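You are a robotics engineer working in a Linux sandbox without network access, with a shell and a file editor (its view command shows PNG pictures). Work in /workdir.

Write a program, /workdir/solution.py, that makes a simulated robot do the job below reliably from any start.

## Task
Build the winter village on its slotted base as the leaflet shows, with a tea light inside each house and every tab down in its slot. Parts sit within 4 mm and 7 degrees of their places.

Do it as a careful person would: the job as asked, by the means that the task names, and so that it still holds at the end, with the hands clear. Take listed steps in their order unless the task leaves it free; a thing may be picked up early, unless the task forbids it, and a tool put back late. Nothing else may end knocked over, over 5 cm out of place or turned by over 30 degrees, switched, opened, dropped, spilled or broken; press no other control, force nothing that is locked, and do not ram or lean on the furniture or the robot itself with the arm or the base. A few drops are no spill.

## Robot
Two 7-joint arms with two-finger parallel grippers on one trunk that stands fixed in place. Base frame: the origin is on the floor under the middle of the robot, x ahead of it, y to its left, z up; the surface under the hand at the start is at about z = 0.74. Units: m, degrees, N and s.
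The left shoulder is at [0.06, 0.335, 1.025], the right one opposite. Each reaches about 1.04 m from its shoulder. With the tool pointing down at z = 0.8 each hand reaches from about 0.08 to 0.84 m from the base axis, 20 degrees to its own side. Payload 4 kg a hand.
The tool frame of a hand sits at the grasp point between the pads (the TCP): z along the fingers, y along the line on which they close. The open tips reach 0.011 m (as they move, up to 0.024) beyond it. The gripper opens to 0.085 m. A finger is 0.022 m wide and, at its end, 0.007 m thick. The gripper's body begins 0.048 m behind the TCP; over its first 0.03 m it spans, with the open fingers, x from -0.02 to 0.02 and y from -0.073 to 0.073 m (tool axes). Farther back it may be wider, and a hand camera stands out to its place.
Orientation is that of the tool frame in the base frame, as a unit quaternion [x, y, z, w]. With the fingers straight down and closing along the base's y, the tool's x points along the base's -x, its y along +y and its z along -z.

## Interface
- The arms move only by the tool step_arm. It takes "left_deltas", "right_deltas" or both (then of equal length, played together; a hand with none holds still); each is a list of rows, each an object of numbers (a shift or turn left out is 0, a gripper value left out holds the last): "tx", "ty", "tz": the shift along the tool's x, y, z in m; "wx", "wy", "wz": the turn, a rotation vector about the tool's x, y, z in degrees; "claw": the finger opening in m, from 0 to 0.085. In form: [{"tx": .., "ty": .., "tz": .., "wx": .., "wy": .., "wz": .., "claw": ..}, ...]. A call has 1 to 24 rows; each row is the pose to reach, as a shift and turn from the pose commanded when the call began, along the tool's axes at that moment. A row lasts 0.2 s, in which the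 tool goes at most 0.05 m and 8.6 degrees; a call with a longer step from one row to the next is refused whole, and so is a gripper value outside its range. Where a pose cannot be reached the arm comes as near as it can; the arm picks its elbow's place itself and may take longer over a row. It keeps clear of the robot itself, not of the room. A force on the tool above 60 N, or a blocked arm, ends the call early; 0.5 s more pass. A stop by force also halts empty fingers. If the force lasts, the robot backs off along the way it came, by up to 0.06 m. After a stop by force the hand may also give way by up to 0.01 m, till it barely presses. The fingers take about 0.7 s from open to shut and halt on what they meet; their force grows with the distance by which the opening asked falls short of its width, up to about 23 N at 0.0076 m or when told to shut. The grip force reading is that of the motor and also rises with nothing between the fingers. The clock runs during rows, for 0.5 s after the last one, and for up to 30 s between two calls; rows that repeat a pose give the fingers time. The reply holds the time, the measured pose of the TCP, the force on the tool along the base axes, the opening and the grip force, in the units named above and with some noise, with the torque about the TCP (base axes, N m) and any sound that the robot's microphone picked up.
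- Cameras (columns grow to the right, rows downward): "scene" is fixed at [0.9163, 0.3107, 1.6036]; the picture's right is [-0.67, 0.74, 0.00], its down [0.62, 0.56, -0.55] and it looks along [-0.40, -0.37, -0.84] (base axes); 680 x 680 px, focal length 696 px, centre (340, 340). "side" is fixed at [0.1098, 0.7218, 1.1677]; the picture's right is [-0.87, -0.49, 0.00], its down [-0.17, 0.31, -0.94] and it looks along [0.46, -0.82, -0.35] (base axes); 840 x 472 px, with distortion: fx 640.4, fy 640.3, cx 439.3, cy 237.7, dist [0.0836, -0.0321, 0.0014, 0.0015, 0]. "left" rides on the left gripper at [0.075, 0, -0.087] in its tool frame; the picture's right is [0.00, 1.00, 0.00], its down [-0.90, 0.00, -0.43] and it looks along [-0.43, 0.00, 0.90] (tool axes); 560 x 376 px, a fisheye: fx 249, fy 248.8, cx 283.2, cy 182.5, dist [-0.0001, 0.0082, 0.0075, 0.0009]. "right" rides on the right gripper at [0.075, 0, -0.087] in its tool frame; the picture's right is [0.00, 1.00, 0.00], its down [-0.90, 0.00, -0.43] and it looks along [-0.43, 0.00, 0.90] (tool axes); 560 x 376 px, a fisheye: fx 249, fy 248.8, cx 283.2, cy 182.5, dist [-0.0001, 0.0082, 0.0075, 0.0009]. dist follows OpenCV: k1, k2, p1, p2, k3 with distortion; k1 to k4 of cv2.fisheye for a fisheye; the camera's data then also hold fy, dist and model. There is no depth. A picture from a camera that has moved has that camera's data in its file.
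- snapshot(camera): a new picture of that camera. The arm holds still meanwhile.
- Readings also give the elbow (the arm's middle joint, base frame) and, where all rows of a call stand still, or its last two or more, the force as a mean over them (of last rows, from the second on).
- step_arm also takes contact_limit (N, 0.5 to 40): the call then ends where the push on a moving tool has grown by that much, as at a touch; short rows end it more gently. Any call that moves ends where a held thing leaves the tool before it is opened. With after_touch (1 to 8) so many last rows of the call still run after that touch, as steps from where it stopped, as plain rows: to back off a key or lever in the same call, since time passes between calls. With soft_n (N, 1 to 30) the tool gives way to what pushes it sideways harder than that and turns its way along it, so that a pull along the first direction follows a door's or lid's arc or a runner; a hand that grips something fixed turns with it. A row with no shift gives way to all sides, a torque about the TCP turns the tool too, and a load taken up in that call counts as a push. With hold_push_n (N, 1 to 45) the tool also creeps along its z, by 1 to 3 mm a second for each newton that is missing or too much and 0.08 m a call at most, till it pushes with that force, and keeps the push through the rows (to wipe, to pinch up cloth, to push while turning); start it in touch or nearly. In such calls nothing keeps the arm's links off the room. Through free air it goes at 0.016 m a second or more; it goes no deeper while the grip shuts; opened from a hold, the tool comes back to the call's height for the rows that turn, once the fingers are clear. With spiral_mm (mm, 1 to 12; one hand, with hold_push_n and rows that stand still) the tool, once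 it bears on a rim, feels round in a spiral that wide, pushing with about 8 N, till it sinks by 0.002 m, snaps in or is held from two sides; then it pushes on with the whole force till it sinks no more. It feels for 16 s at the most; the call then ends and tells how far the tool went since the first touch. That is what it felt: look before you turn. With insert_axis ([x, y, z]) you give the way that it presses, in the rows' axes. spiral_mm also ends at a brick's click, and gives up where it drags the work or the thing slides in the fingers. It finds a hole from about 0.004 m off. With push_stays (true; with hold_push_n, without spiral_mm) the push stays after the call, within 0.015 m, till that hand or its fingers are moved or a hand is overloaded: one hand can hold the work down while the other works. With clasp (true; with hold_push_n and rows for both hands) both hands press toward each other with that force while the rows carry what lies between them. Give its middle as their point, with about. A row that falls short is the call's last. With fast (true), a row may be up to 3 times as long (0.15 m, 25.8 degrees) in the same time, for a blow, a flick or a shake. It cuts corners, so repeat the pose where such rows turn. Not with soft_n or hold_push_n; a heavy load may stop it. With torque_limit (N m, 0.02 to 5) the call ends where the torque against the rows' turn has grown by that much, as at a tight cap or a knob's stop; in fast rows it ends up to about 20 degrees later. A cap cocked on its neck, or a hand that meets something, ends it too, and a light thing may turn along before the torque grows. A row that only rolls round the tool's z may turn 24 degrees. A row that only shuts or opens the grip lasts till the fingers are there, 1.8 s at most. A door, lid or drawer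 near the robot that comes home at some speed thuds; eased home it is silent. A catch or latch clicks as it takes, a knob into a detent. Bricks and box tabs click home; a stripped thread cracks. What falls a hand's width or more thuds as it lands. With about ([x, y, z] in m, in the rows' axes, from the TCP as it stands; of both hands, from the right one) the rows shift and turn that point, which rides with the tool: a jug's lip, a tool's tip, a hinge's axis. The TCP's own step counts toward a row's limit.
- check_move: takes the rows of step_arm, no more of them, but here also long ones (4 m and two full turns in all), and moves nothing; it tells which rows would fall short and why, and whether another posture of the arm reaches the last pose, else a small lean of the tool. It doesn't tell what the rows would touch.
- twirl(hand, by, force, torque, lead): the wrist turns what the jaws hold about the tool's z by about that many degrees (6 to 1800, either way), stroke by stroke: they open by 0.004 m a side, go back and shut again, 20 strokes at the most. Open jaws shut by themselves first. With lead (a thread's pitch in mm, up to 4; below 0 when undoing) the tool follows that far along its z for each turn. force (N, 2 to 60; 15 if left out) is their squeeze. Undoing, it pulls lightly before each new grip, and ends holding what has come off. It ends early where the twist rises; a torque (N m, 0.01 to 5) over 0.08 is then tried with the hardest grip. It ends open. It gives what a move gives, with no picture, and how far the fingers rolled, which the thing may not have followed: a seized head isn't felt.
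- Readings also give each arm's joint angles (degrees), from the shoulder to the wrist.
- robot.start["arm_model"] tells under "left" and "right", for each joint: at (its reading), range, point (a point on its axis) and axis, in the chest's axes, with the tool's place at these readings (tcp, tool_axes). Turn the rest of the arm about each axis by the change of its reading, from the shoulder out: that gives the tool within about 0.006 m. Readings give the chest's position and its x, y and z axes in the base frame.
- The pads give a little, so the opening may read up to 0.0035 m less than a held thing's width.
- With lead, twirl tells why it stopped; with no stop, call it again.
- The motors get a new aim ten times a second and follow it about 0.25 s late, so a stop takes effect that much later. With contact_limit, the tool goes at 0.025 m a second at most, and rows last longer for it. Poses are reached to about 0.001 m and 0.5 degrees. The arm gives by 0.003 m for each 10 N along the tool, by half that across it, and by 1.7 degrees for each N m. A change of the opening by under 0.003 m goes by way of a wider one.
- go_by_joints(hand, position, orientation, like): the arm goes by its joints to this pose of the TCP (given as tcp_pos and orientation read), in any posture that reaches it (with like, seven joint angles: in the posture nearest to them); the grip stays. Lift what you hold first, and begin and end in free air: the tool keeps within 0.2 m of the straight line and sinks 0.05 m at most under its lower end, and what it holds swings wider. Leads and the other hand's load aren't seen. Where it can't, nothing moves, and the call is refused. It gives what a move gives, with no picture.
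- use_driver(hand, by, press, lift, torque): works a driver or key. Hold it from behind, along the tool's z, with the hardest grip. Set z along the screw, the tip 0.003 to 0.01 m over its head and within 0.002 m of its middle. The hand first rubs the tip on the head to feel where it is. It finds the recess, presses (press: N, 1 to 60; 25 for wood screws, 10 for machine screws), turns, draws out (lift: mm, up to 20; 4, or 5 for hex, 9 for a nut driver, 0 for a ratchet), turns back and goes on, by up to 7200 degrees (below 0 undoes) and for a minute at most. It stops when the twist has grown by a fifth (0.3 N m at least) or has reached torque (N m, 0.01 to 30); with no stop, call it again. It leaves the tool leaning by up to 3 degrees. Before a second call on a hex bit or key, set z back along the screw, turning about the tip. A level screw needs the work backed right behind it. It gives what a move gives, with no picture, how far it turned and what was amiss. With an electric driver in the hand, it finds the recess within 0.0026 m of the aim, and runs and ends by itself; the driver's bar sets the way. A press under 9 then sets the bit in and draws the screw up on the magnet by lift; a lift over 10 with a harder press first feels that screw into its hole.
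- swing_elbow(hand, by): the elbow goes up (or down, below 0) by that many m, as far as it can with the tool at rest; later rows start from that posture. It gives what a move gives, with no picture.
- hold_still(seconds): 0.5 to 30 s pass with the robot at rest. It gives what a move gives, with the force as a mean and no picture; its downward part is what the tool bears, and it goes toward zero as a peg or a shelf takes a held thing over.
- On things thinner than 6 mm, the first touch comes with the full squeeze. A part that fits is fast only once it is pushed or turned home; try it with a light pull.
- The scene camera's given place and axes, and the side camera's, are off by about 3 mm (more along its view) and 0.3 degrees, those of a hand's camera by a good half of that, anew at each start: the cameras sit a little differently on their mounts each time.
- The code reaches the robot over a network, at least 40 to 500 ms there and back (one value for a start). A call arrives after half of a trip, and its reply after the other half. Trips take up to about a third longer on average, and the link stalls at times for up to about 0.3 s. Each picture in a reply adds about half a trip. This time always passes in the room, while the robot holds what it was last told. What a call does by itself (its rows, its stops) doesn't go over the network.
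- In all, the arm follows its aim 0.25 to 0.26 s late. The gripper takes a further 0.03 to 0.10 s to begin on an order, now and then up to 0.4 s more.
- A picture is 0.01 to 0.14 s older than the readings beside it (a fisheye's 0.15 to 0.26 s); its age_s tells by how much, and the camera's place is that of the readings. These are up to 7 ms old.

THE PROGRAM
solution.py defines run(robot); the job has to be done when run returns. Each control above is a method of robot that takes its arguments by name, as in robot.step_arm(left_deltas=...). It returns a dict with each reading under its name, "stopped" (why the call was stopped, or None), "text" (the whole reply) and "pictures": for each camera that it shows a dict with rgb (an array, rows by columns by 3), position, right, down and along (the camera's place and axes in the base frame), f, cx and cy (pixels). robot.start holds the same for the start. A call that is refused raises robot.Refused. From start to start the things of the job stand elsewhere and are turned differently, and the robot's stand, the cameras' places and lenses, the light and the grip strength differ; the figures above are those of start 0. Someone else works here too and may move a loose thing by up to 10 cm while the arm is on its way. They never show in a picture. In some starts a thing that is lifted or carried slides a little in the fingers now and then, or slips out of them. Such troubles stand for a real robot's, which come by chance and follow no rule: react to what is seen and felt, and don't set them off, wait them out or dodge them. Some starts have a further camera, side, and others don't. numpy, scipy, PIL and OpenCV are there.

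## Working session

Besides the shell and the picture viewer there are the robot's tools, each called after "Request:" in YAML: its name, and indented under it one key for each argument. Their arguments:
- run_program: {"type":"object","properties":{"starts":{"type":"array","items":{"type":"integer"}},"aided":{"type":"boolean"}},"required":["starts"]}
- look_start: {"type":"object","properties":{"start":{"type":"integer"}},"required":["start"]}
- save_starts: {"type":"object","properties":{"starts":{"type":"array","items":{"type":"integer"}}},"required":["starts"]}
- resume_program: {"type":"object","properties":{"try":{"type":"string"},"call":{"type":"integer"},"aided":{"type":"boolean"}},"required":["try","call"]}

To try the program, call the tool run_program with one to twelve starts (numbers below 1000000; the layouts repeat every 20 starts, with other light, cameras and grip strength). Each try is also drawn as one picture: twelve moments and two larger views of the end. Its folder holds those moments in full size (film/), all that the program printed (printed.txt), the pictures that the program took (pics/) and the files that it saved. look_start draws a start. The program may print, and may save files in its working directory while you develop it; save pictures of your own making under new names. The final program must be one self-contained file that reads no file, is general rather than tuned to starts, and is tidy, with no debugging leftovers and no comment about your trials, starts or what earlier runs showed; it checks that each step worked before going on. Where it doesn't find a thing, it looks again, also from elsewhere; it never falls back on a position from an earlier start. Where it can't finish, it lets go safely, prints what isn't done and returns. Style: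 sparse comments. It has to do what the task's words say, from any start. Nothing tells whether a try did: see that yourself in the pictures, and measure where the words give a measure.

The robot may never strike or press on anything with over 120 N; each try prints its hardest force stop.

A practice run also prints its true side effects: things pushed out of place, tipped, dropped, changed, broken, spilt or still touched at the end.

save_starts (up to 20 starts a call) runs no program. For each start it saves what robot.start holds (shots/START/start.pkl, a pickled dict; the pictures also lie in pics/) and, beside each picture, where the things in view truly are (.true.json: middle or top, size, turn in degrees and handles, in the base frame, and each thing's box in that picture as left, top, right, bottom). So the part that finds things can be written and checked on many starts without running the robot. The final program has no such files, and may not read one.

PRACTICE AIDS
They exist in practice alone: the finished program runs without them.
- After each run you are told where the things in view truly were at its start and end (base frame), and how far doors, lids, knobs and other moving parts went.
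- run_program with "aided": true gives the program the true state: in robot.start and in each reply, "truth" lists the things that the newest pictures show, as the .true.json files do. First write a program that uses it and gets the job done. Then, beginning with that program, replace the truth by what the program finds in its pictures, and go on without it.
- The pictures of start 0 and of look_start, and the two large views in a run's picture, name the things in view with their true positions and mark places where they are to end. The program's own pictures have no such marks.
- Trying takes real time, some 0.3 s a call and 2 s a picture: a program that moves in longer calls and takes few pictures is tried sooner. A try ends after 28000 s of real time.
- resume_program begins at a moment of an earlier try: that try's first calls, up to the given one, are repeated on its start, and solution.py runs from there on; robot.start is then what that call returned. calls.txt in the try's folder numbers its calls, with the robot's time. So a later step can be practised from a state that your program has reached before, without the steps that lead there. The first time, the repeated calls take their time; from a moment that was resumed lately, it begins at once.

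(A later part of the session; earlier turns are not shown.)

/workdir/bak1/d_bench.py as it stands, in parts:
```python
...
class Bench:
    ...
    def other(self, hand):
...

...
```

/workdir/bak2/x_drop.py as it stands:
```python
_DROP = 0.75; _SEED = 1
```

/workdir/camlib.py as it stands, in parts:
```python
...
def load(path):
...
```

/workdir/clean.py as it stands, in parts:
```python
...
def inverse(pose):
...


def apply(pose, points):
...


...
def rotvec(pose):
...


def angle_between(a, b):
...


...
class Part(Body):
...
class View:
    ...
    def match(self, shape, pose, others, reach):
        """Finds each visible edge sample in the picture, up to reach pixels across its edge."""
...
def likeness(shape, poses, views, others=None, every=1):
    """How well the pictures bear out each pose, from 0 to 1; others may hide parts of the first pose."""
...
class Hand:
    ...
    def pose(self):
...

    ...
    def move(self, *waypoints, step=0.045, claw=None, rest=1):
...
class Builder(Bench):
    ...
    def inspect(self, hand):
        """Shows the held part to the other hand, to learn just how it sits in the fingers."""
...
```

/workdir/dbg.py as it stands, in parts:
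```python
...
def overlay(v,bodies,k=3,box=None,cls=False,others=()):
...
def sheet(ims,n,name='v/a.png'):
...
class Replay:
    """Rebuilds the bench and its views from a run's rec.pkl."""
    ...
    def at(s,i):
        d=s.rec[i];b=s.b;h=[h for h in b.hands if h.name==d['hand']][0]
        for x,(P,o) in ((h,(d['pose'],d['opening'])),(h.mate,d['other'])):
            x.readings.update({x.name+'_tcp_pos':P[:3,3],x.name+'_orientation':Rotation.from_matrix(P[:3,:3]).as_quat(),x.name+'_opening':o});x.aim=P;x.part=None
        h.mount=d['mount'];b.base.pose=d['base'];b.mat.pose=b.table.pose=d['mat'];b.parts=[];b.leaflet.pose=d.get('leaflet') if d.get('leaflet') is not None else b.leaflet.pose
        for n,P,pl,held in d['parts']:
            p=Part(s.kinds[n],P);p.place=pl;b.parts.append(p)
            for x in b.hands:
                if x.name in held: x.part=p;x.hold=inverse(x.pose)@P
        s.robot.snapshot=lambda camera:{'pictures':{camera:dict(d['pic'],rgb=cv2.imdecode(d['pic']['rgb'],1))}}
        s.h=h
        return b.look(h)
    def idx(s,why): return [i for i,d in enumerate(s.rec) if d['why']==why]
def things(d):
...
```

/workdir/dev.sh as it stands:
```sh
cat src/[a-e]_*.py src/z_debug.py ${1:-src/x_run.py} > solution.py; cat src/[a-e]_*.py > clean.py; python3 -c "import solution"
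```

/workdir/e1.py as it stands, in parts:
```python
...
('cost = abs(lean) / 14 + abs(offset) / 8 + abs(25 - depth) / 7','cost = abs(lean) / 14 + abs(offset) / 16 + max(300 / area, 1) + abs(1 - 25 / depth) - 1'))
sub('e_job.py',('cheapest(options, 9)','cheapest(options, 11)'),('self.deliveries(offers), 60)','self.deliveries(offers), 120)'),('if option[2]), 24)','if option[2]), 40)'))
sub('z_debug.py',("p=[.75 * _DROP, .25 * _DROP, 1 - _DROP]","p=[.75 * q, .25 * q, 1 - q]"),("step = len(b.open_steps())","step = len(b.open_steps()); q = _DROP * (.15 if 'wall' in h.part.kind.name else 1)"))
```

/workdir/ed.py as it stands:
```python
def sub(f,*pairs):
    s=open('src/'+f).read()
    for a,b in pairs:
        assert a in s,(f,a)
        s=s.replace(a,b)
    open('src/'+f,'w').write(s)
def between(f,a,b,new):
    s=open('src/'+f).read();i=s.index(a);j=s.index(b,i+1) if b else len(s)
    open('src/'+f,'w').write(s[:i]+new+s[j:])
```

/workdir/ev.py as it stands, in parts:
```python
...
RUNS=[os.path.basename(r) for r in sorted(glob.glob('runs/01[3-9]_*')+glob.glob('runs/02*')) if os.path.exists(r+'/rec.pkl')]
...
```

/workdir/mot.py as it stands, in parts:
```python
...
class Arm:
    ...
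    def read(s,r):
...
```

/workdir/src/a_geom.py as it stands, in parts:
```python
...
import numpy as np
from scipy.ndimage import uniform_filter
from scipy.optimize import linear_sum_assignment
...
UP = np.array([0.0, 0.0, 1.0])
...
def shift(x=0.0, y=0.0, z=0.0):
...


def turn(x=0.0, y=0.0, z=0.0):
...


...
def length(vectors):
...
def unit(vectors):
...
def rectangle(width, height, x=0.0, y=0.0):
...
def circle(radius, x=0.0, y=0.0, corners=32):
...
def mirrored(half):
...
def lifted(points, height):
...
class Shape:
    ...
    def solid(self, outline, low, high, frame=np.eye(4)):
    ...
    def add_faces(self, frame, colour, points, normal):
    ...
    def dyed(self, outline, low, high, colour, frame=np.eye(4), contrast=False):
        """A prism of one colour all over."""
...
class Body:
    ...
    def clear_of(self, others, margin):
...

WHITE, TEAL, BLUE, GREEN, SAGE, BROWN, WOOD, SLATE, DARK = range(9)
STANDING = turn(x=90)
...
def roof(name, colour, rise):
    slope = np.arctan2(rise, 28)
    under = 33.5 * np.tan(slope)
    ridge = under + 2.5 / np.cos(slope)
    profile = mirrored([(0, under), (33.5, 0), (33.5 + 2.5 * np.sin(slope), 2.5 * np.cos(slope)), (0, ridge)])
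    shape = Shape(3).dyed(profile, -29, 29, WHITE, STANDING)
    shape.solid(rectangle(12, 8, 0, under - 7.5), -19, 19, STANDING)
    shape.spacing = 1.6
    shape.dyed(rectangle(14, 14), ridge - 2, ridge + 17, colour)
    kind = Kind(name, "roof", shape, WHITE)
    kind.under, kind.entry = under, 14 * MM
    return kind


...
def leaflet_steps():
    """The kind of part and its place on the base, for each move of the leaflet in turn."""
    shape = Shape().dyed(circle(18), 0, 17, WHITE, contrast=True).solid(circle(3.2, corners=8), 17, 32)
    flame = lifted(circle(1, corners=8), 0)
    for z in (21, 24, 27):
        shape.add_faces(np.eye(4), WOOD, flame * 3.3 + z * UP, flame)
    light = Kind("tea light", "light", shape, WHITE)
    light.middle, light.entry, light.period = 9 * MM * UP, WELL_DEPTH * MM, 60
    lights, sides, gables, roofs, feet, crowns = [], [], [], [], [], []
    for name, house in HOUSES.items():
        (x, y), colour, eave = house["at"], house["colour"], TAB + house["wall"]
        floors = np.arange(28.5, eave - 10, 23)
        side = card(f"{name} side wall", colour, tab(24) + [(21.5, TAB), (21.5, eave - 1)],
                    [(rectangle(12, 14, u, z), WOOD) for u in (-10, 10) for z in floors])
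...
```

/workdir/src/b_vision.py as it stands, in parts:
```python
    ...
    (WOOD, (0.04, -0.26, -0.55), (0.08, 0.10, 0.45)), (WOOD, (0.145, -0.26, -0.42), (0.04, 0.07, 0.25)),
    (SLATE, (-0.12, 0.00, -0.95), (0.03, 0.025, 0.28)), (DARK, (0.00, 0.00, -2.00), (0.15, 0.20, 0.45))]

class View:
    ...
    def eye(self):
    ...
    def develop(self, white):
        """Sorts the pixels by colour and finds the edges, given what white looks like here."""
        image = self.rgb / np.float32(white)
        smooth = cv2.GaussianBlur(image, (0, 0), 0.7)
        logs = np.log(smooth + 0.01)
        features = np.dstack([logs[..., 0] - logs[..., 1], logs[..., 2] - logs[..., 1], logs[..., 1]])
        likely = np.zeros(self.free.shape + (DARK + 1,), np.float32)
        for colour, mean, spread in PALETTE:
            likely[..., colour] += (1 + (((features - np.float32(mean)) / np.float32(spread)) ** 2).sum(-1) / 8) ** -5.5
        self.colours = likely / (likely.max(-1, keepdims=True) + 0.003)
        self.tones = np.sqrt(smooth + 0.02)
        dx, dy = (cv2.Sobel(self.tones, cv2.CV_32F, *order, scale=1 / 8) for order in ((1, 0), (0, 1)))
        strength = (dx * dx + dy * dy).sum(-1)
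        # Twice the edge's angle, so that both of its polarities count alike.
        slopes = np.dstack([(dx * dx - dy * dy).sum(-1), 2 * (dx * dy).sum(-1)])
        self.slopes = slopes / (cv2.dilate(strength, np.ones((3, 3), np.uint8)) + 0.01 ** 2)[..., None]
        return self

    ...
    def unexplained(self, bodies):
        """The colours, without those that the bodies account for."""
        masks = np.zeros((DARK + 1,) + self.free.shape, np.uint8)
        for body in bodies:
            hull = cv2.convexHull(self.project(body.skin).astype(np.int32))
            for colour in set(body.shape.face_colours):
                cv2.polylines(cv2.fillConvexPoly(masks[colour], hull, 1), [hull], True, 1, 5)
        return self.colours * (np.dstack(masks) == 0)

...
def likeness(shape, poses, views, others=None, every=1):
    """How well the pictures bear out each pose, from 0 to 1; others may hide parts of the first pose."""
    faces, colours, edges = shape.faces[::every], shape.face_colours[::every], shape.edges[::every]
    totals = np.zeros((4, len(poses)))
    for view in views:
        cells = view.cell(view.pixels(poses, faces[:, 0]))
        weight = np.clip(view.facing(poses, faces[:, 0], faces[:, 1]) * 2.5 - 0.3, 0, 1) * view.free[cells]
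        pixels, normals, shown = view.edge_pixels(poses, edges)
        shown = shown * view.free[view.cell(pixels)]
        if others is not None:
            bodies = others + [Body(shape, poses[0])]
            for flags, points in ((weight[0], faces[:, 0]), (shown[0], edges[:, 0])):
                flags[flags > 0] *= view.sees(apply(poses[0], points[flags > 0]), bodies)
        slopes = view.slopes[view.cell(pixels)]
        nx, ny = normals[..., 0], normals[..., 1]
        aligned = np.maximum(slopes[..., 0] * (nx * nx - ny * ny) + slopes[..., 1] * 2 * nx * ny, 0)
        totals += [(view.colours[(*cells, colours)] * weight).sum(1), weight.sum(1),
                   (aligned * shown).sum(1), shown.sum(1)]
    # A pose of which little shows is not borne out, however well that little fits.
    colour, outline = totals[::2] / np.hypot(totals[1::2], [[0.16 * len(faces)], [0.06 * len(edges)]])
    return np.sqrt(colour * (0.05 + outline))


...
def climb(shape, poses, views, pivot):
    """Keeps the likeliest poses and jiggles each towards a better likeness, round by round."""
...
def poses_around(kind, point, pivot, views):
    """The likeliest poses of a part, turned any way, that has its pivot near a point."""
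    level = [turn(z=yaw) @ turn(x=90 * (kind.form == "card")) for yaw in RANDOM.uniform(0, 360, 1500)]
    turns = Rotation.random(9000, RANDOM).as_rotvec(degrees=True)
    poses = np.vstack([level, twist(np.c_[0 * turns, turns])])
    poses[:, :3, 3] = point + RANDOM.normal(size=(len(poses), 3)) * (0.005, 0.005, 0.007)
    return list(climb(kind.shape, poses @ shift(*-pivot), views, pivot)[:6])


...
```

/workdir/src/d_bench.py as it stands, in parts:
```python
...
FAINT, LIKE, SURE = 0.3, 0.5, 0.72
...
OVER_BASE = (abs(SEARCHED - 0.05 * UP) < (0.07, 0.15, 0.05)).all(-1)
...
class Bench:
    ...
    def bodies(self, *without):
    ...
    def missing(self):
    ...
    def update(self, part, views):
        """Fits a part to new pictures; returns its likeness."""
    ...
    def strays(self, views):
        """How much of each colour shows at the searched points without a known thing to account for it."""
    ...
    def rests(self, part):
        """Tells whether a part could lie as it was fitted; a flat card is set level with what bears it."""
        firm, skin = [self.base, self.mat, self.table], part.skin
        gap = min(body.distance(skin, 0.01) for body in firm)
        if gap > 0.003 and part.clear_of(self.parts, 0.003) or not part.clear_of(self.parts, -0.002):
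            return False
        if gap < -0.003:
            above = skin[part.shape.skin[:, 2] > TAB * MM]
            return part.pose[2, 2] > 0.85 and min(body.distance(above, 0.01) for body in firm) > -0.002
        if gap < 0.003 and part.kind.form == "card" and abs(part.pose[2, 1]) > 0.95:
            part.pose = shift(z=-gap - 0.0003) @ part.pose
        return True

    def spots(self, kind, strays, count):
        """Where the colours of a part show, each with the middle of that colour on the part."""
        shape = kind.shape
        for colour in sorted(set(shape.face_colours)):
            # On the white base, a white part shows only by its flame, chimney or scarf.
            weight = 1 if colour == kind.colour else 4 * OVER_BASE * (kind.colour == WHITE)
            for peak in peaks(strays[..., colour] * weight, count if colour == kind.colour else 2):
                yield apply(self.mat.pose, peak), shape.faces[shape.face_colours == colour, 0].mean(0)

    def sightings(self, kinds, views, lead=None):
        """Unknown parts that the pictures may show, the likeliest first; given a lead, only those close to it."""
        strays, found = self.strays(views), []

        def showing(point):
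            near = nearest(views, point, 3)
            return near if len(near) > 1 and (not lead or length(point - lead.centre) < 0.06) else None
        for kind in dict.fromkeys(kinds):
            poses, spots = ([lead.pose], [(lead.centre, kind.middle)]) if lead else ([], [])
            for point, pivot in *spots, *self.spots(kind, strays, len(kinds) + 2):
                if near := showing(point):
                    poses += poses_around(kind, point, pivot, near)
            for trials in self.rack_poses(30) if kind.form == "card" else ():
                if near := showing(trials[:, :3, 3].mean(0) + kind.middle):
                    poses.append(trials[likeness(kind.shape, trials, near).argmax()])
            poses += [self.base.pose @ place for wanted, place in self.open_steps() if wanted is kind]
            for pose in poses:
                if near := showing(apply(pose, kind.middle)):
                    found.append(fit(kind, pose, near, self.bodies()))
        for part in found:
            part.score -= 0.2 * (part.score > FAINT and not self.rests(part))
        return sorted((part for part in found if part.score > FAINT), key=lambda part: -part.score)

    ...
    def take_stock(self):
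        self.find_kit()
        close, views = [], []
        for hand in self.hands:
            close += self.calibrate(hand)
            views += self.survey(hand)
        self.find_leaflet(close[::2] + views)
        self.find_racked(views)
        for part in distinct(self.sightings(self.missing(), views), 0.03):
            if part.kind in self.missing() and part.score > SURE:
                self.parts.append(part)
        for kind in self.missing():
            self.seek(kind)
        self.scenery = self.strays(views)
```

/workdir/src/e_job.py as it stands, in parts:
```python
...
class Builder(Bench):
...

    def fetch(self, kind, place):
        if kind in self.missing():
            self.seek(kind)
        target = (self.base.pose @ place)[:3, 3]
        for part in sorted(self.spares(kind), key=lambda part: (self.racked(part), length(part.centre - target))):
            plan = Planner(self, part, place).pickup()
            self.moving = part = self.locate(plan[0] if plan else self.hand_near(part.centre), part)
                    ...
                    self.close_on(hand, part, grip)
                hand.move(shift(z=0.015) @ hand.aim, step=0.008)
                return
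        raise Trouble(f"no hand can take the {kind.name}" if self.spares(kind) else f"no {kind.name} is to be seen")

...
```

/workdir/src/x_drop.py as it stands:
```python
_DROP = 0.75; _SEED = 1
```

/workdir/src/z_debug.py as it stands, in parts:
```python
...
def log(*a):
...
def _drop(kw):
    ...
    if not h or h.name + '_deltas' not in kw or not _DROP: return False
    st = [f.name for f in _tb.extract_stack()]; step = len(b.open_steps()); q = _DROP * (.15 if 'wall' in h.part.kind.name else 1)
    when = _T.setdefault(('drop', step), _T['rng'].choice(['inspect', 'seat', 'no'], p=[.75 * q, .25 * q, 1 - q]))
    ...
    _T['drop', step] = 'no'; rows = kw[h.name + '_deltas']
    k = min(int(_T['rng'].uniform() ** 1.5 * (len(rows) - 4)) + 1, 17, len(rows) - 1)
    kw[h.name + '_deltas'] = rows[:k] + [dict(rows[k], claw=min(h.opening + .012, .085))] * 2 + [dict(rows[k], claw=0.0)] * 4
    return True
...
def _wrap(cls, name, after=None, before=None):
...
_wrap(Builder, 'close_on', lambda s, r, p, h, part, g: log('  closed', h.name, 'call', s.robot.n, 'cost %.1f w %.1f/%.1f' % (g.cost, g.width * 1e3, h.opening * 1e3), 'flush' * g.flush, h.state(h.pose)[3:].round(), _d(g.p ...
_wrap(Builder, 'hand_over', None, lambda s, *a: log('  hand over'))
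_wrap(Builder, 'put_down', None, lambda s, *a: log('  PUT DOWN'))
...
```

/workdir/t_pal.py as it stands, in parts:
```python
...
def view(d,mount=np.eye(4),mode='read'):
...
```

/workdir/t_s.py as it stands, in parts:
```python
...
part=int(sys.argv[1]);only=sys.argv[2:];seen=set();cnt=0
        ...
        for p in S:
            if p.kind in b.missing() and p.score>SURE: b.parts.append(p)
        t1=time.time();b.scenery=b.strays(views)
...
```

```bash
cd /workdir && python3 - <<'E'
from ed import *
sub('a_geom.py',("BROWN, WOOD, SLATE, DARK = range(9)","BROWN, WOOD, AMBER, SLATE, DARK = range(10)"),
('''    for z in (21, 24, 27):
        shape.add_faces(np.eye(4), WOOD, flame * 3.3 + z * UP, flame)''','''    for z in (22, 24, 26):
        shape.add_faces(np.eye(4), AMBER, flame + z * UP, unit(flame + UP * (z - 22) / 2))'''),
(".solid(circle(3.2, corners=8), 17, 32)",".solid(circle(0.5, corners=8), 17, 32)"))
sub('b_vision.py',('''    (SLATE, (-0.12, 0.00, -0.95), (0.03, 0.025, 0.28)), (DARK,''','''    (AMBER, (0.20, -0.53, -0.60), (0.04, 0.08, 0.30)),
    (SLATE, (-0.12, 0.00, -0.95), (0.03, 0.025, 0.28)), (DARK,'''),
("        return self.colours * (np.dstack(masks) == 0)","        return uniform_filter(self.colours * (np.dstack(masks) == 0), (5, 5, 1))"),
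('''    faces, colours, edges = shape.faces[::every], shape.face_colours[::every], shape.edges[::every]
    totals = np.zeros((4, len(poses)))
''','''    faces, colours, edges = shape.faces[::every], shape.face_colours[::every], shape.edges[::every]
    marked = colours != shape.face_colours[0]
    totals = np.zeros((6, len(poses)))
'''),
('''        totals += [(view.colours[(*cells, colours)] * weight).sum(1), weight.sum(1),
                   (aligned * shown).sum(1), shown.sum(1)]
''','''        hits = view.colours[(*cells, colours)] * weight
        totals += [hits.sum(1), (aligned * shown).sum(1), weight.sum(1), shown.sum(1), hits @ marked, weight @ marked]
'''),
('''    colour, outline = totals[::2] / np.hypot(totals[1::2], [[0.16 * len(faces)], [0.06 * len(edges)]])
    return np.sqrt(colour * (0.05 + outline))''','''    colour, outline = totals[:2] / np.hypot(totals[2:4], [[0.16 * len(faces)], [0.06 * len(edges)]])
    if marked.any():
        colour *= 0.2 + 0.85 * (totals[4] + 0.06 * marked.sum()) / (totals[5] + 0.1 * marked.sum())
    return np.sqrt(colour * (0.05 + outline))'''),
("marked = colours != shape.face_colours[0]","marked = colours != shape.edge_colours[0]"),
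('''    return list(climb(kind.shape, poses @ shift(*-pivot), views, pivot)[:6])''','''    poses = climb(kind.shape, poses @ shift(*-pivot), views, pivot)
    return [*poses[:6], poses[0] @ shift(*kind.middle) @ turn(x=180) @ shift(*-kind.middle)]'''))
sub('d_bench.py',("4 * OVER_BASE","8 * OVER_BASE"),
('''        if gap > 0.003 and part.clear_of(self.parts, 0.003) or not part.clear_of(self.parts, -0.002):
            return False
''','''        twin = any(length(part.centre - other.centre) < 0.008 for other in self.parts if other.kind is part.kind)
        if twin or gap > 0.003 and part.clear_of(self.parts, 0.003) or not part.clear_of(self.parts, -0.002):
            return False
'''))
E
python3 - <<'E'
s=open('dbg.py').read()
s=s.replace("p.place=pl;","p.place=None if pl is None else next(q for _,q in b.steps if np.allclose(q,pl));")
open('dbg.py','w').write(s)
E
sh dev.sh; export OMP_NUM_THREADS=1 OPENBLAS_NUM_THREADS=1; time (python3 t_s.py 0 >s0.txt 2>&1 & python3 t_s.py 1 >s1.txt 2>&1; wait); cat s0.txt s1.txt | grep -c ' OK '; cat s0.txt s1.txt | grep -v ' OK ' | cut -c1-200; cat s0.txt s1.txt | grep ' OK ' | grep -E "OK \['0\.[3-6]|', '0\.[5-9]"
```

```text
68
013_start0 START 4 [('blue r', 0.82), ('teal r', 0.77), ('tea li', 0.71), ('tea li', 0.53), ('teal r', 0.34), ('tea li', 0.3)] ['tea light', 'tea light'] 47+1s
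013_start0 85 l tea light MISS [] 2s
013_start0 152 l tea light MISS [] 1s
013_start3 START 4 [('blue r', 0.8), ('teal r', 0.78), ('tea li', 0.61), ('tea li', 0.57), ('tea li', 0.46)] ['tea light', 'tea light'] 43+2s
014_start0 START 4 [('blue r', 0.87), ('teal r', 0.81), ('tea li', 0.71), ('tea li', 0.54), ('tea li', 0.49), ('teal r', 0.31), ('tea li', 0.3)] ['tea light', 'tea light'] 44+2s
014_start0 76 l tea light MISS [] 2s
014_start0 1497 l fence lead ['0.55 e446', '0.46 e7'] 2s
014_start13 START 4 [('blue r', 0.82), ('teal r', 0.78), ('tea li', 0.57), ('tea li', 0.53)] ['tea light', 'tea light'] 43+1s
014_start13 113 s tea light MISS [] 4s
014_start18 START 4 [('teal r', 0.72), ('blue r', 0.7), ('tea li', 0.66), ('tea li', 0.59), ('tea li', 0.44)] ['tea light', 'tea light', 'blue roof'] 38+1s
014_start18 114 l tea light MISS [] 1s
014_start18 372 s blue gable wall lead ['0.76 e5'] 6s
014_start18 1368 l fence ? ['0.74 e-1', '0.50 e-1', '0.45 e-1', '0.31 e-1'] 5s
014_start18 1608 l bear MISS ['0.30 e643'] 4s
013_start17 START 4 [('blue r', 0.82), ('teal r', 0.81), ('tea li', 0.76), ('tea li', 0.67)] ['tea light'] 49+2s
013_start9 START 4 [('blue r', 0.84), ('teal r', 0.78), ('tea li', 0.64), ('tea li', 0.53)] ['tea light', 'tea light'] 43+2s
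013_start9 76 l tea light MISS [] 5s
014_start12 START 4 [('teal r', 0.85), ('blue r', 0.84), ('tea li', 0.81), ('tea li', 0.64)] ['tea light'] 49+2s
014_start17 START 4 [('blue r', 0.82), ('teal r', 0.82), ('tea li', 0.72), ('tea li', 0.67), ('tea li', 0.3)] ['tea light', 'tea light'] 43+1s
014_start2 START 4 [('teal r', 0.85), ('blue r', 0.84), ('tea li', 0.8), ('tea li', 0.56), ('tea li', 0.3)] ['tea light'] 39+1s
014_start2 1045 l bear ? ['0.80 e-1', '0.37 e-1'] 7s
014_start2 1071 l bear ? ['0.78 e-1', '0.40 e-1'] 6s
014_start2 1251 l teal roof lead ['0.58 e21'] 5s
013_start3 787 l short fir foot OK ['0.66 e1'] 1s
014_start0 246 s blue side wall OK ['0.59 e2'] 5s
014_start0 916 l short fir foot OK ['0.58 e1'] 5s
014_start0 1367 l fence OK ['0.66 e1'] 2s
014_start13 237 l tea light OK ['0.80 e0', '0.78 e2'] 6s
014_start18 1288 l tall fir crown OK ['0.67 e5'] 3s
014_start18 1557 l bear OK ['0.63 e2'] 4s
014_start18 1583 s bear OK ['0.68 e3', '0.31 e92'] 8s
014_start18 1633 s bear OK ['0.68 e3'] 8s
013_start17 754 l blue roof OK ['0.42 e3'] 9s
013_start17 804 s blue roof OK ['0.67 e2', '0.33 e266'] 9s
013_start17 1003 l short fir crown OK ['0.50 e2'] 3s
013_start17 1028 s short fir crown OK ['0.51 e5'] 8s
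014_start12 77 l tea light OK ['0.68 e1'] 5s
014_start17 180 s tea light OK ['0.61 e2'] 3s
014_start2 721 l short fir foot OK ['0.62 e1'] 2s
014_start2 932 l tall fir crown OK ['0.68 e1'] 3s
real	7m42.949s
user	14m15.239s
sys	0m4.073s
```

```bash
cd /workdir && python3 - <<'E'
from ed import *
sub('b_vision.py',('''    (AMBER, (0.20, -0.53, -0.60), (0.04, 0.08, 0.30)),
''','''    (AMBER, (0.21, -0.55, -0.70), (0.05, 0.09, 0.35)), (AMBER, (0.14, -0.38, -0.50), (0.04, 0.08, 0.30)),
'''),
("        colour *= 0.2 + 0.85 * (totals[4] + 0.06 * marked.sum()) / (totals[5] + 0.1 * marked.sum())",
"        colour *= np.minimum(0.2 + (1.1 * totals[4] + 0.05 * marked.sum()) / (totals[5] + 0.1 * marked.sum()), 1)"),
('''        self.tones = np.sqrt''','''        self.colours[..., AMBER] = maximum_filter(self.colours[..., AMBER], 3)
        self.tones = np.sqrt'''),
("cv2.dilate(strength, np.ones((3, 3), np.uint8))","maximum_filter(strength, 3)"))
sub('a_geom.py',("import uniform_filter","import maximum_filter, uniform_filter"))
sub('d_bench.py',("        self.scenery = self.strays(views)","        if not self.missing():\n            self.scenery = self.strays(views)"),("part.score > SURE:\n                self.parts","part.score > SURE - 0.07:\n                self.parts"))
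E
sed -i 's/p.score>SURE/p.score>SURE-.07/' t_s.py
sh dev.sh; export OMP_NUM_THREADS=1 OPENBLAS_NUM_THREADS=1; A="013_start0 013_start9 014_start13 014_start17 014_start12 014_start18"; time (python3 t_s.py 0 $A >s0.txt 2>&1 & python3 t_s.py 1 $A >s1.txt 2>&1; wait); cat s0.txt s1.txt | grep -E 'tea li' | cut -c1-200
```

```text
013_start0 START 4 [('blue r', 0.84), ('teal r', 0.83), ('tea li', 0.83), ('tea li', 0.75), ('tea li', 0.35), ('tea li', 0.3)] [] 37+1s
013_start0 85 l tea light MISS [] 2s
013_start0 152 l tea light MISS [] 1s
014_start12 START 4 [('teal r', 0.88), ('blue r', 0.84), ('tea li', 0.82), ('tea li', 0.8), ('tea li', 0.42), ('tea li', 0.32)] [] 39+1s
014_start12 77 l tea light lead ['0.43 e8'] 4s
014_start12 157 l tea light MISS [] 2s
014_start12 185 s tea light OK ['0.71 e2'] 6s
014_start17 START 4 [('teal r', 0.86), ('blue r', 0.85), ('tea li', 0.83), ('tea li', 0.75), ('tea li', 0.3)] [] 46+2s
014_start17 76 l tea light OK ['0.85 e1', '0.39 e226'] 6s
014_start17 152 l tea light OK ['0.77 e1'] 3s
014_start17 180 s tea light OK ['0.80 e1'] 7s
013_start9 START 4 [('blue r', 0.85), ('tea li', 0.8), ('teal r', 0.79), ('tea li', 0.76), ('teal r', 0.32)] [] 37+1s
013_start9 76 l tea light OK ['0.83 e1', '0.33 e271'] 5s
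014_start13 START 4 [('blue r', 0.84), ('teal r', 0.8), ('tea li', 0.8), ('tea li', 0.73), ('tea li', 0.32)] [] 44+2s
014_start13 88 l tea light MISS [] 1s
014_start13 113 s tea light OK ['0.82 e1'] 8s
014_start13 237 l tea light OK ['0.78 e2'] 4s
014_start18 START 4 [('tea li', 0.83), ('tea li', 0.8), ('teal r', 0.78), ('blue r', 0.76), ('tea li', 0.42)] [] 43+1s
014_start18 114 l tea light OK ['0.85 e1'] 2s
real	4m54.098s
user	7m22.386s
sys	0m2.873s
```

```bash
cd /workdir && python3 - <<'E'
from ed import *
sub('d_bench.py',("count if colour == kind.colour else 2","count"),("len(kinds) + 2","len(kinds) + 3"))
E
sh dev.sh; cat > t_i.py <<'E'
from ev import *
import sys
for run in sys.argv[1:]:
    R=Replay(run);b=R.b;I=R.idx('inspect');out=[]
    for i in I[::2]:
        if i+1 not in I: print('odd');break
        vs=[R.at(i),R.at(i+1)];h=b.holder;p=h.part;P0=p.pose.copy();look=b.look
        b.go=b.travel=b.put_down=lambda *a:None;b.look=lambda hand:vs[hand is h]
        try: b.inspect(h)
        except Trouble: pass
        del b.look
        T=[t for j in (i,i+1) for t in things(R.rec[j]) if all(w in t['name'] for w in p.kind.name.split())]
        c=apply(p.pose,[0,0,p.kind.height/2]);e=min([(t['centre']-c)*1e3 for t in T],key=length,default=np.zeros(3))
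        old=None
        for d in R.rec[i+2:i+3]:
            Q=[q[1] for q in d['parts'] if h.name in q[3]]
            if Q and d['why']=='find_base_again': old=h.pose@inverse(d['pose'])@Q[0]
        dd=np.zeros(6) if old is None else np.r_[(inverse(old)@p.pose)[:3,3]*1e3,rotvec(inverse(old)@p.pose)]
        out.append((R.rec[i]['n'],p.kind.name,round(h.opening*1e3),p.score,e,dd))
    print(run,len(out),'rms',np.sqrt(np.mean([o[4]**2 for o in out],0)),'vs old',np.sqrt(np.mean([o[5]**2 for o in out],0)),'median score %.2f'%np.median([o[3] for o in out]))
    for o in out:
        if o[3]<.52 or length(o[4])>2.2 or abs(o[5]).max()>.7: print('  ',*o[:3],'%.2f'%o[3],o[4].round(1),o[5].round(1))
E
export OMP_NUM_THREADS=1 OPENBLAS_NUM_THREADS=1; time (python3 t_i.py 014_start0 014_start2 013_start3 >s0.txt 2>&1 & python3 t_i.py 014_start18 013_start17 013_start9 >s1.txt 2>&1; wait); cat s0.txt s1.txt
```

```text
014_start0 28 rms [0.33 0.31 0.52] vs old [0.05 0.05 0.06 0.05 0.02 0.  ] median score 0.75
014_start2 26 rms [0.43 0.28 0.68] vs old [0.15 0.03 0.19 0.07 0.17 0.  ] median score 0.76
   1564 teal roof 14 0.74 [-0.2 -0.4 -0.7] [-0.5 -0.  -0.4 -0.  -0.8 -0. ]
013_start3 18 rms [0.29 0.26 0.73] vs old [0.05 0.07 0.07 0.06 0.02 0.  ] median score 0.79
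014_start18 28 rms [0.36 0.26 0.57] vs old [0.04 0.04 0.26 0.08 0.03 0.  ] median score 0.74
   430 blue gable wall 3 0.78 [ 0.1  0.3 -0.1] [ 0.  -0.1 -0.7 -0.  -0.2  0. ]
   587 blue roof 14 0.69 [-0.4 -0.1 -0.5] [ 0.  -0.  -1.2 -0.3 -0.  -0. ]
   755 tall fir foot 46 0.62 [-0.2  0.3  2.2] [0. 0. 0. 0. 0. 0.]
013_start17 18 rms [0.39 0.33 0.63] vs old [0.1  0.06 0.22 0.05 0.04 0.  ] median score 0.75
   218 blue side wall 3 0.76 [-0.7 -0.4 -0.9] [ 0.1  0.1  0.9  0.   0.  -0. ]
013_start9 18 rms [0.67 0.38 0.7 ] vs old [0.13 0.11 0.13 0.02 0.85 0.  ] median score 0.78
   783 teal roof 14 0.65 [-2.2 -0.5 -2.1] [ 0.3 -0.1  0.3 -0.   3.6 -0. ]
real	0m41.754s
user	1m5.636s
sys	0m0.818s
```

```bash
cd /workdir && cat > t_w.py <<'E'
from ev import *
R=Replay('013_start9');b=R.b
i=[j for j in R.idx('inspect') if R.rec[j]['n']==783][0]
vs=[R.at(i),R.at(i+1)];h=b.holder;p=h.part;P0=Part(p.kind,p.pose.copy())
b.go=b.travel=b.put_down=lambda *a:None;b.look=lambda hand:vs[hand is h]
b.inspect(h)
print([t for t in things(R.rec[i]) if 'teal chim' in t['name']],angle_between(p.pose[:3,2],UP),angle_between(P0.pose[:3,2],UP))
sheet([cv2.resize(overlay(v,[q],4,(p.centre,r),others=[h.body]),(440,440),interpolation=cv2.INTER_AREA) for q in (P0,p) for v,r in zip(vs,(55,100))],4)
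E
python3 t_w.py; grep -B3 -A4 'inspect' runs/013_start9/log.txt | awk '/STEP teal roof/,/STEP short/' | tail -12 | cut -c1-150
```

```text
[{'name': 'teal chimney roof', 'centre': [0.405, 0.058, 0.911], 'size': [0.07, 0.058, 0.052], 'yaw': 0.0, 'tilt': 7, 'foot_top_z': [0.881, 0.942]}] 3.406982978479089 7.214191454094452
[1339]   loose 742 [0.84 0.84 0.55 0.48] [('teal roof', [281, 166, 771], 'truth-est [-0.42  0.51 -1.26] tilt 7/6')] missing []
[1356]   closed left call 749 cost 0.8 w 14.0/14.1  [150.   1.   0.] [-0.3 -0.  -1.   0.  -0.  -0. ]
[1357]   stopped 752 practice drop
[1360] TROUBLE in inspect call 752 : the teal roof slipped out of the fingers
[1380]   loose 766 [0.83 0.52 0.38 0.25] [('teal roof', [281, 168, 771], 'truth-est [ 0.08 -0.42 -0.63] tilt 7/7')] missing []
[1394]   update teal roof 0.82 [ 0.   0.   0.3  0.8 -0.1 -0.1] truth-est [ 0.27 -0.17 -0.94] tilt 7/7
[1394]   loose 772 [0.82 0.82 0.48 0.45] [('teal roof', [281, 168, 771], 'truth-est [ 0.25 -0.18 -0.95] tilt 7/7')] missing []
[1407]   closed left call 777 cost 0.8 w 14.0/14.6  [151.   2.  -0.] [ 1.  -0.   0.3  0.  -0.3  0. ]
[1416]   inspect [-0.5  0.   0.1 -0.   0.2 -0. ] [0.72 0.66]
[1437]   feel [ 0.4 -0.4 15.9] -> [0.4 1.2 0.2]
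[1449]   placed teal roof 0.80 [ 0.1 -0.   0.1  0.7  0.6 -0.2] truth-est [-0.15 -0.   -1.63] tilt 0/1
[1449] STEP short fir foot call 805
```

View /workdir/v/a.png

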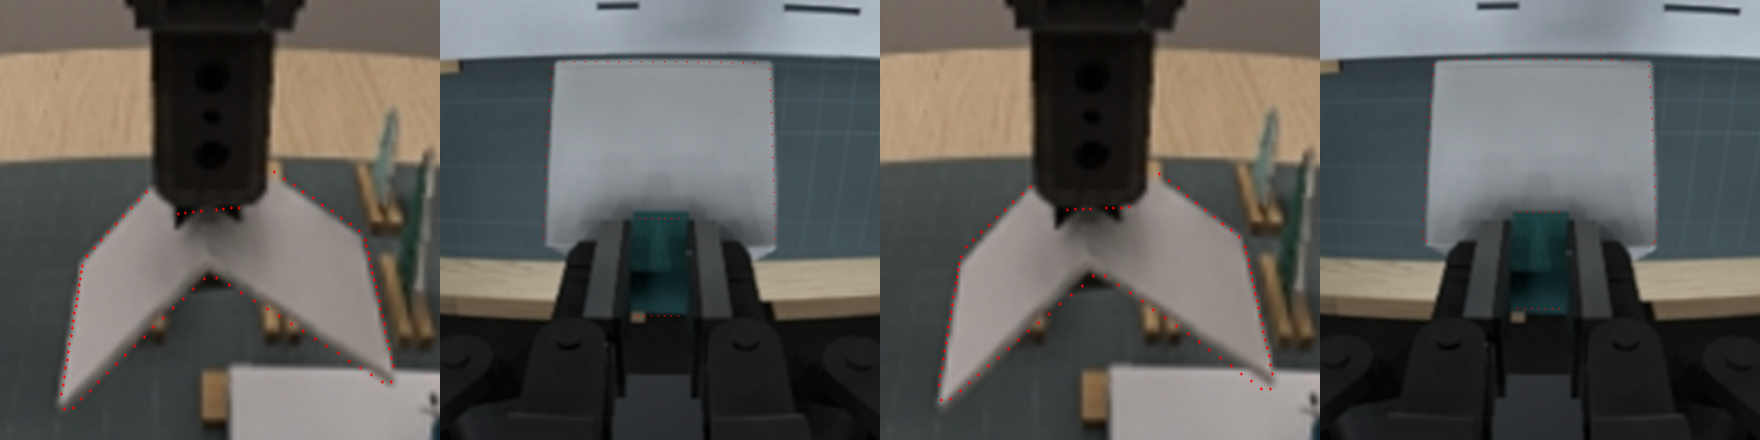

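```bash
cd /workdir && python3 - <<'E'
from ed import *
sub('a_geom.py',("    shape.dyed(rectangle(14, 14), ridge - 2, ridge + 17, colour)","    shape.dyed(mirrored([(0, ridge), (7, ridge - rise / 4), (7, ridge + 17)]), -7, 7, colour, STANDING)"))
sub('e_job.py',('''                hand.move(shift(z=0.015) @ hand.aim, step=0.008)
                return
''','''                return hand.move(shift(*self.way_out(hand)) @ hand.aim, step=0.008)
'''),
('''    def fetch(self, kind, place):''','''    def way_out(self, hand):
        """A first move after which the held part can rise without catching under anything."""
        def snags(way):
            stages = [way / 2] + [way + rise * UP for rise in np.arange(0, 0.07, 0.008)]
            return sum(not Body(body.shape, shift(*stage) @ body.pose).clear_of(self.bodies(hand.part), -0.001)
                       for stage in stages for body in (hand.part, hand.body))
        ways = [0.015 * UP, *lifted(np.vstack([circle(0.012, corners=8), circle(0.025, corners=8)]), 0.012)]
        return next((way for way in ways if not snags(way)), ways[0])

    def fetch(self, kind, place):'''))
sub('z_debug.py',("_wrap(Builder, 'hand_over'","_wrap(Builder, 'way_out', lambda s, r, p, h: r[2] < .014 and log('  way out', r * 1e3))\n_wrap(Builder, 'hand_over'"),
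("(.15 if 'wall' in h.part.kind.name else 1)","(.6 if 'wall' in h.part.kind.name else 1)"),
("** 1.5 * (len(rows) - 4)) + 1, 17","* (len(rows) - 4)) + 2, 17"))
E
sh dev.sh; export OMP_NUM_THREADS=1 OPENBLAS_NUM_THREADS=1; (python3 t_i.py 014_start0 014_start2 013_start3 >s0.txt 2>&1 & python3 t_i.py 014_start18 013_start17 013_start9 >s1.txt 2>&1; wait); cat s0.txt s1.txt
cat > t_u.py <<'E'
from ev import *
import sys,collections
S=collections.defaultdict(list)
for run in sys.argv[1:]:
    R=Replay(run);b=R.b;L=[l for l in open(f'runs/{run}/log.txt')];C=pickle.load(open(f'runs/{run}/calls.pkl','rb'))
    clock=np.interp([d['n'] for d in R.rec],[c[0] for c in C],[c[2] for c in C])
    for k,l in enumerate(L):
        m=re.match(r'\[(\d+)\] +(update|placed) ([a-z ]+) (0\.\d+)',l)
        if 'REVIEW' in l: break
        if not m or int(m[1])<100: continue
        I=[i for i in R.idx('look_at') if R.rec[i-1]['why']=='look_at'];i=min(I,key=lambda i:abs(max(c[2] for c in C if c[0]<R.rec[i]['n'])+.7-int(m[1])))
        vs=[R.at(i-1),R.at(i)];c=apply(R.h.pose,[0,0,.1])
        P=[p for p in b.parts if p.kind.name==m[3] and (p.place is not None)==(m[2]=='placed')]
        if not P: continue
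        p=max(P,key=lambda p:likeness(p.shape,p.pose[None],vs,b.bodies(p))[0])
        S[m[3],m[2]].append((float(m[4]),b.update(p,vs)))
for k,v in sorted(S.items()): v=np.array(v);print(k,len(v),'old min %.2f new min %.2f med %.2f'%(*v.min(0),np.median(v[:,1])))
E
python3 t_u.py 014_start0 014_start2 014_start18 014_start12 014_start17
```

```text
014_start0 28 rms [0.33 0.31 0.54] vs old [0.05 0.05 0.05 0.04 0.02 0.  ] median score 0.76
014_start2 26 rms [0.38 0.27 0.75] vs old [0.12 0.04 0.35 0.03 0.06 0.  ] median score 0.74
   672 teal roof 14 0.71 [ 0.1  0.5 -0.9] [-0.2  0.1  1.7  0.   0.   0. ]
013_start3 18 rms [0.28 0.26 0.75] vs old [0.05 0.07 0.06 0.07 0.02 0.  ] median score 0.79
014_start18 28 rms [0.37 0.26 0.7 ] vs old [0.04 0.25 0.17 0.62 0.03 0.  ] median score 0.75
   430 blue gable wall 3 0.78 [ 0.1  0.3 -0.1] [ 0.  -0.1 -0.7 -0.  -0.2  0. ]
   587 blue roof 14 0.76 [-0.6 -0.1 -2.2] [-0.  -1.3  0.6 -3.3 -0.  -0. ]
   755 tall fir foot 46 0.62 [-0.2  0.3  2.2] [0. 0. 0. 0. 0. 0.]
013_start17 18 rms [0.39 0.33 0.65] vs old [0.1  0.06 0.22 0.05 0.04 0.  ] median score 0.75
   218 blue side wall 3 0.76 [-0.7 -0.4 -0.9] [ 0.1  0.1  0.9  0.   0.  -0. ]
013_start9 18 rms [0.46 0.38 0.58] vs old [0.14 0.11 0.15 0.02 0.08 0.  ] median score 0.78
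('bear', 'placed') 1 old min 0.71 new min 0.71 med 0.71
('bear', 'update') 16 old min 0.28 new min 0.23 med 0.28
('blue gable wall', 'placed') 6 old min 0.77 new min 0.77 med 0.81
('blue gable wall', 'update') 9 old min 0.64 new min 0.64 med 0.76
('blue roof', 'placed') 3 old min 0.74 new min 0.75 med 0.79
('blue roof', 'update') 6 old min 0.52 new min 0.52 med 0.87
('blue side wall', 'placed') 6 old min 0.79 new min 0.79 med 0.81
('blue side wall', 'update') 7 old min 0.71 new min 0.70 med 0.74
('fence', 'placed') 2 old min 0.68 new min 0.68 med 0.73
('fence', 'update') 15 old min 0.27 new min 0.27 med 0.43
('short fir crown', 'placed') 3 old min 0.58 new min 0.58 med 0.59
('short fir crown', 'update') 12 old min 0.50 new min 0.50 med 0.81
('short fir foot', 'placed') 3 old min 0.69 new min 0.69 med 0.73
('short fir foot', 'update') 5 old min 0.39 new min 0.39 med 0.63
('tall fir crown', 'placed') 3 old min 0.67 new min 0.67 med 0.69
('tall fir crown', 'update') 7 old min 0.57 new min 0.57 med 0.65
('tall fir foot', 'placed') 3 old min 0.68 new min 0.68 med 0.76
('tall fir foot', 'update') 9 old min 0.68 new min 0.68 med 0.81
('tea light', 'placed') 8 old min 0.71 new min 0.71 med 0.76
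('tea light', 'update') 23 old min 0.41 new min 0.19 med 0.77
('teal gable wall', 'placed') 6 old min 0.78 new min 0.78 med 0.81
('teal gable wall', 'update') 9 old min 0.71 new min 0.70 med 0.75
('teal roof', 'placed') 3 old min 0.75 new min 0.77 med 0.82
('teal roof', 'update') 6 old min 0.77 new min 0.77 med 0.82
('teal side wall', 'placed') 6 old min 0.83 new min 0.83 med 0.85
('teal side wall', 'update') 7 old min 0.69 new min 0.69 med 0.75
```

```bash
cd /workdir && cat > t_w.py <<'E'
from ev import *
import clean
for run in RUNS:
    R=Replay(run);b=R.b;I=R.idx('inspect')
    for i in I[::2]:
        if not any(q[3] and ('roof' in q[0]) for q in R.rec[i]['parts']): continue
        res=[]
        for own in (1,0):
            vs=[R.at(i),R.at(i+1)];h=b.holder;p=h.part;t0=angle_between(p.pose[:3,2],UP)
            if not own: vs[1].free[:]=0
            b.go=b.travel=b.put_down=lambda *a:None;b.look=lambda hand:vs[hand is h]
            with suppress(Trouble): b.inspect(h)
            del b.look
            T=[t for j in (i,i+1) for t in things(R.rec[j]) if all(w in t['name'] for w in p.kind.name.split())][0]
            res.append('%.2f tilt %.1f %s'%(p.score,angle_between(p.pose[:3,2],UP),((T['centre']-apply(p.pose,[0,0,p.kind.height/2]))*1e3).round(1)))
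        print(run,R.rec[i]['n'],T['tilt'],'%.1f'%t0,res)
E
python3 t_w.py
```

```text
013_start17 824 144 143.9 ['0.67 tilt 143.9 [-0.5 -0.2  1.4]', '0.48 tilt 143.9 [-0.6 -0.2  1.4]']
013_start17 847 7 6.8 ['0.73 tilt 6.9 [ 0.1  0.2 -0.9]', '0.49 tilt 6.9 [ 0.1  0.2 -0.7]']
013_start17 888 0 0.1 ['0.71 tilt 0.1 [-0.6 -0.4 -1. ]', '0.52 tilt 0.1 [-0.6 -0.3 -1. ]']
013_start3 696 1 0.4 ['0.67 tilt 0.6 [ 0.1 -0.4 -0.8]', '0.45 tilt 0.5 [ 0.2 -0.5 -0.7]']
013_start3 737 1 0.2 ['0.76 tilt 0.3 [ 0.3 -0.2 -2. ]', '0.59 tilt 0.2 [ 0.5 -0.1 -2.2]']
013_start9 712 1 0.1 ['0.71 tilt 0.1 [-1.1 -0.3 -0.9]', '0.51 tilt 0.1 [-0.7 -0.5 -1.3]']
013_start9 783 7 7.2 ['0.63 tilt 6.8 [-0.9 -0.4 -1.2]', '0.46 tilt 7.0 [-0.3 -0.6 -1.6]']
014_start0 723 1 0.0 ['0.80 tilt 0.3 [ 0.3  0.3 -0.6]', '0.59 tilt 0.2 [ 0.3  0.2 -0.5]']
014_start0 792 0 0.5 ['0.72 tilt 0.5 [-0.1  0.  -0.7]', '0.49 tilt 0.5 [-0.1  0.  -0.9]']
014_start0 859 1 0.3 ['0.70 tilt 0.3 [ 0.6  0.6 -1.6]', '0.57 tilt 0.4 [ 0.7  0.7 -1.6]']
014_start18 587 0 0.2 ['0.76 tilt 0.3 [-0.6 -0.1 -2.2]', '0.46 tilt 0.2 [-0.4 -0.1 -5.7]']
014_start18 650 1 0.2 ['0.68 tilt 0.3 [ 0.3 -0.  -0.7]', '0.60 tilt 0.4 [ 0.4  0.1 -0.8]']
014_start2 570 0 0.1 ['0.71 tilt 0.4 [-0.5 -0.4 -1.8]', '0.52 tilt 0.2 [-0.1 -0.4 -2.1]']
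014_start2 595 0 0.3 ['0.71 tilt 0.8 [-1.  -0.3 -1.6]', '0.51 tilt 0.7 [-0.8 -0.2 -1.8]']
014_start2 634 0 0.4 ['0.71 tilt 0.4 [-0.8 -0.4 -1.8]', '0.51 tilt 0.3 [-0.3 -0.4 -2.2]']
014_start2 672 0 0.5 ['0.71 tilt 0.6 [ 0.1 -0.5 -0.9]', '0.55 tilt 0.5 [ 0.2 -0.4 -1.1]']
014_start2 1544 71 72.1 ['0.74 tilt 71.8 [-0.4 -0.1 -0.8]', '0.34 tilt 68.8 [-0.4 -0.1 -0.5]']
014_start2 1564 1 0.4 ['0.71 tilt 0.3 [ 0.3 -0.4 -0.8]', '0.49 tilt 0.4 [ 0.8 -0.4 -1.1]']
```

```bash
cd /workdir
sh dev.sh src/x_drop.py
```

```text
(no output)
```

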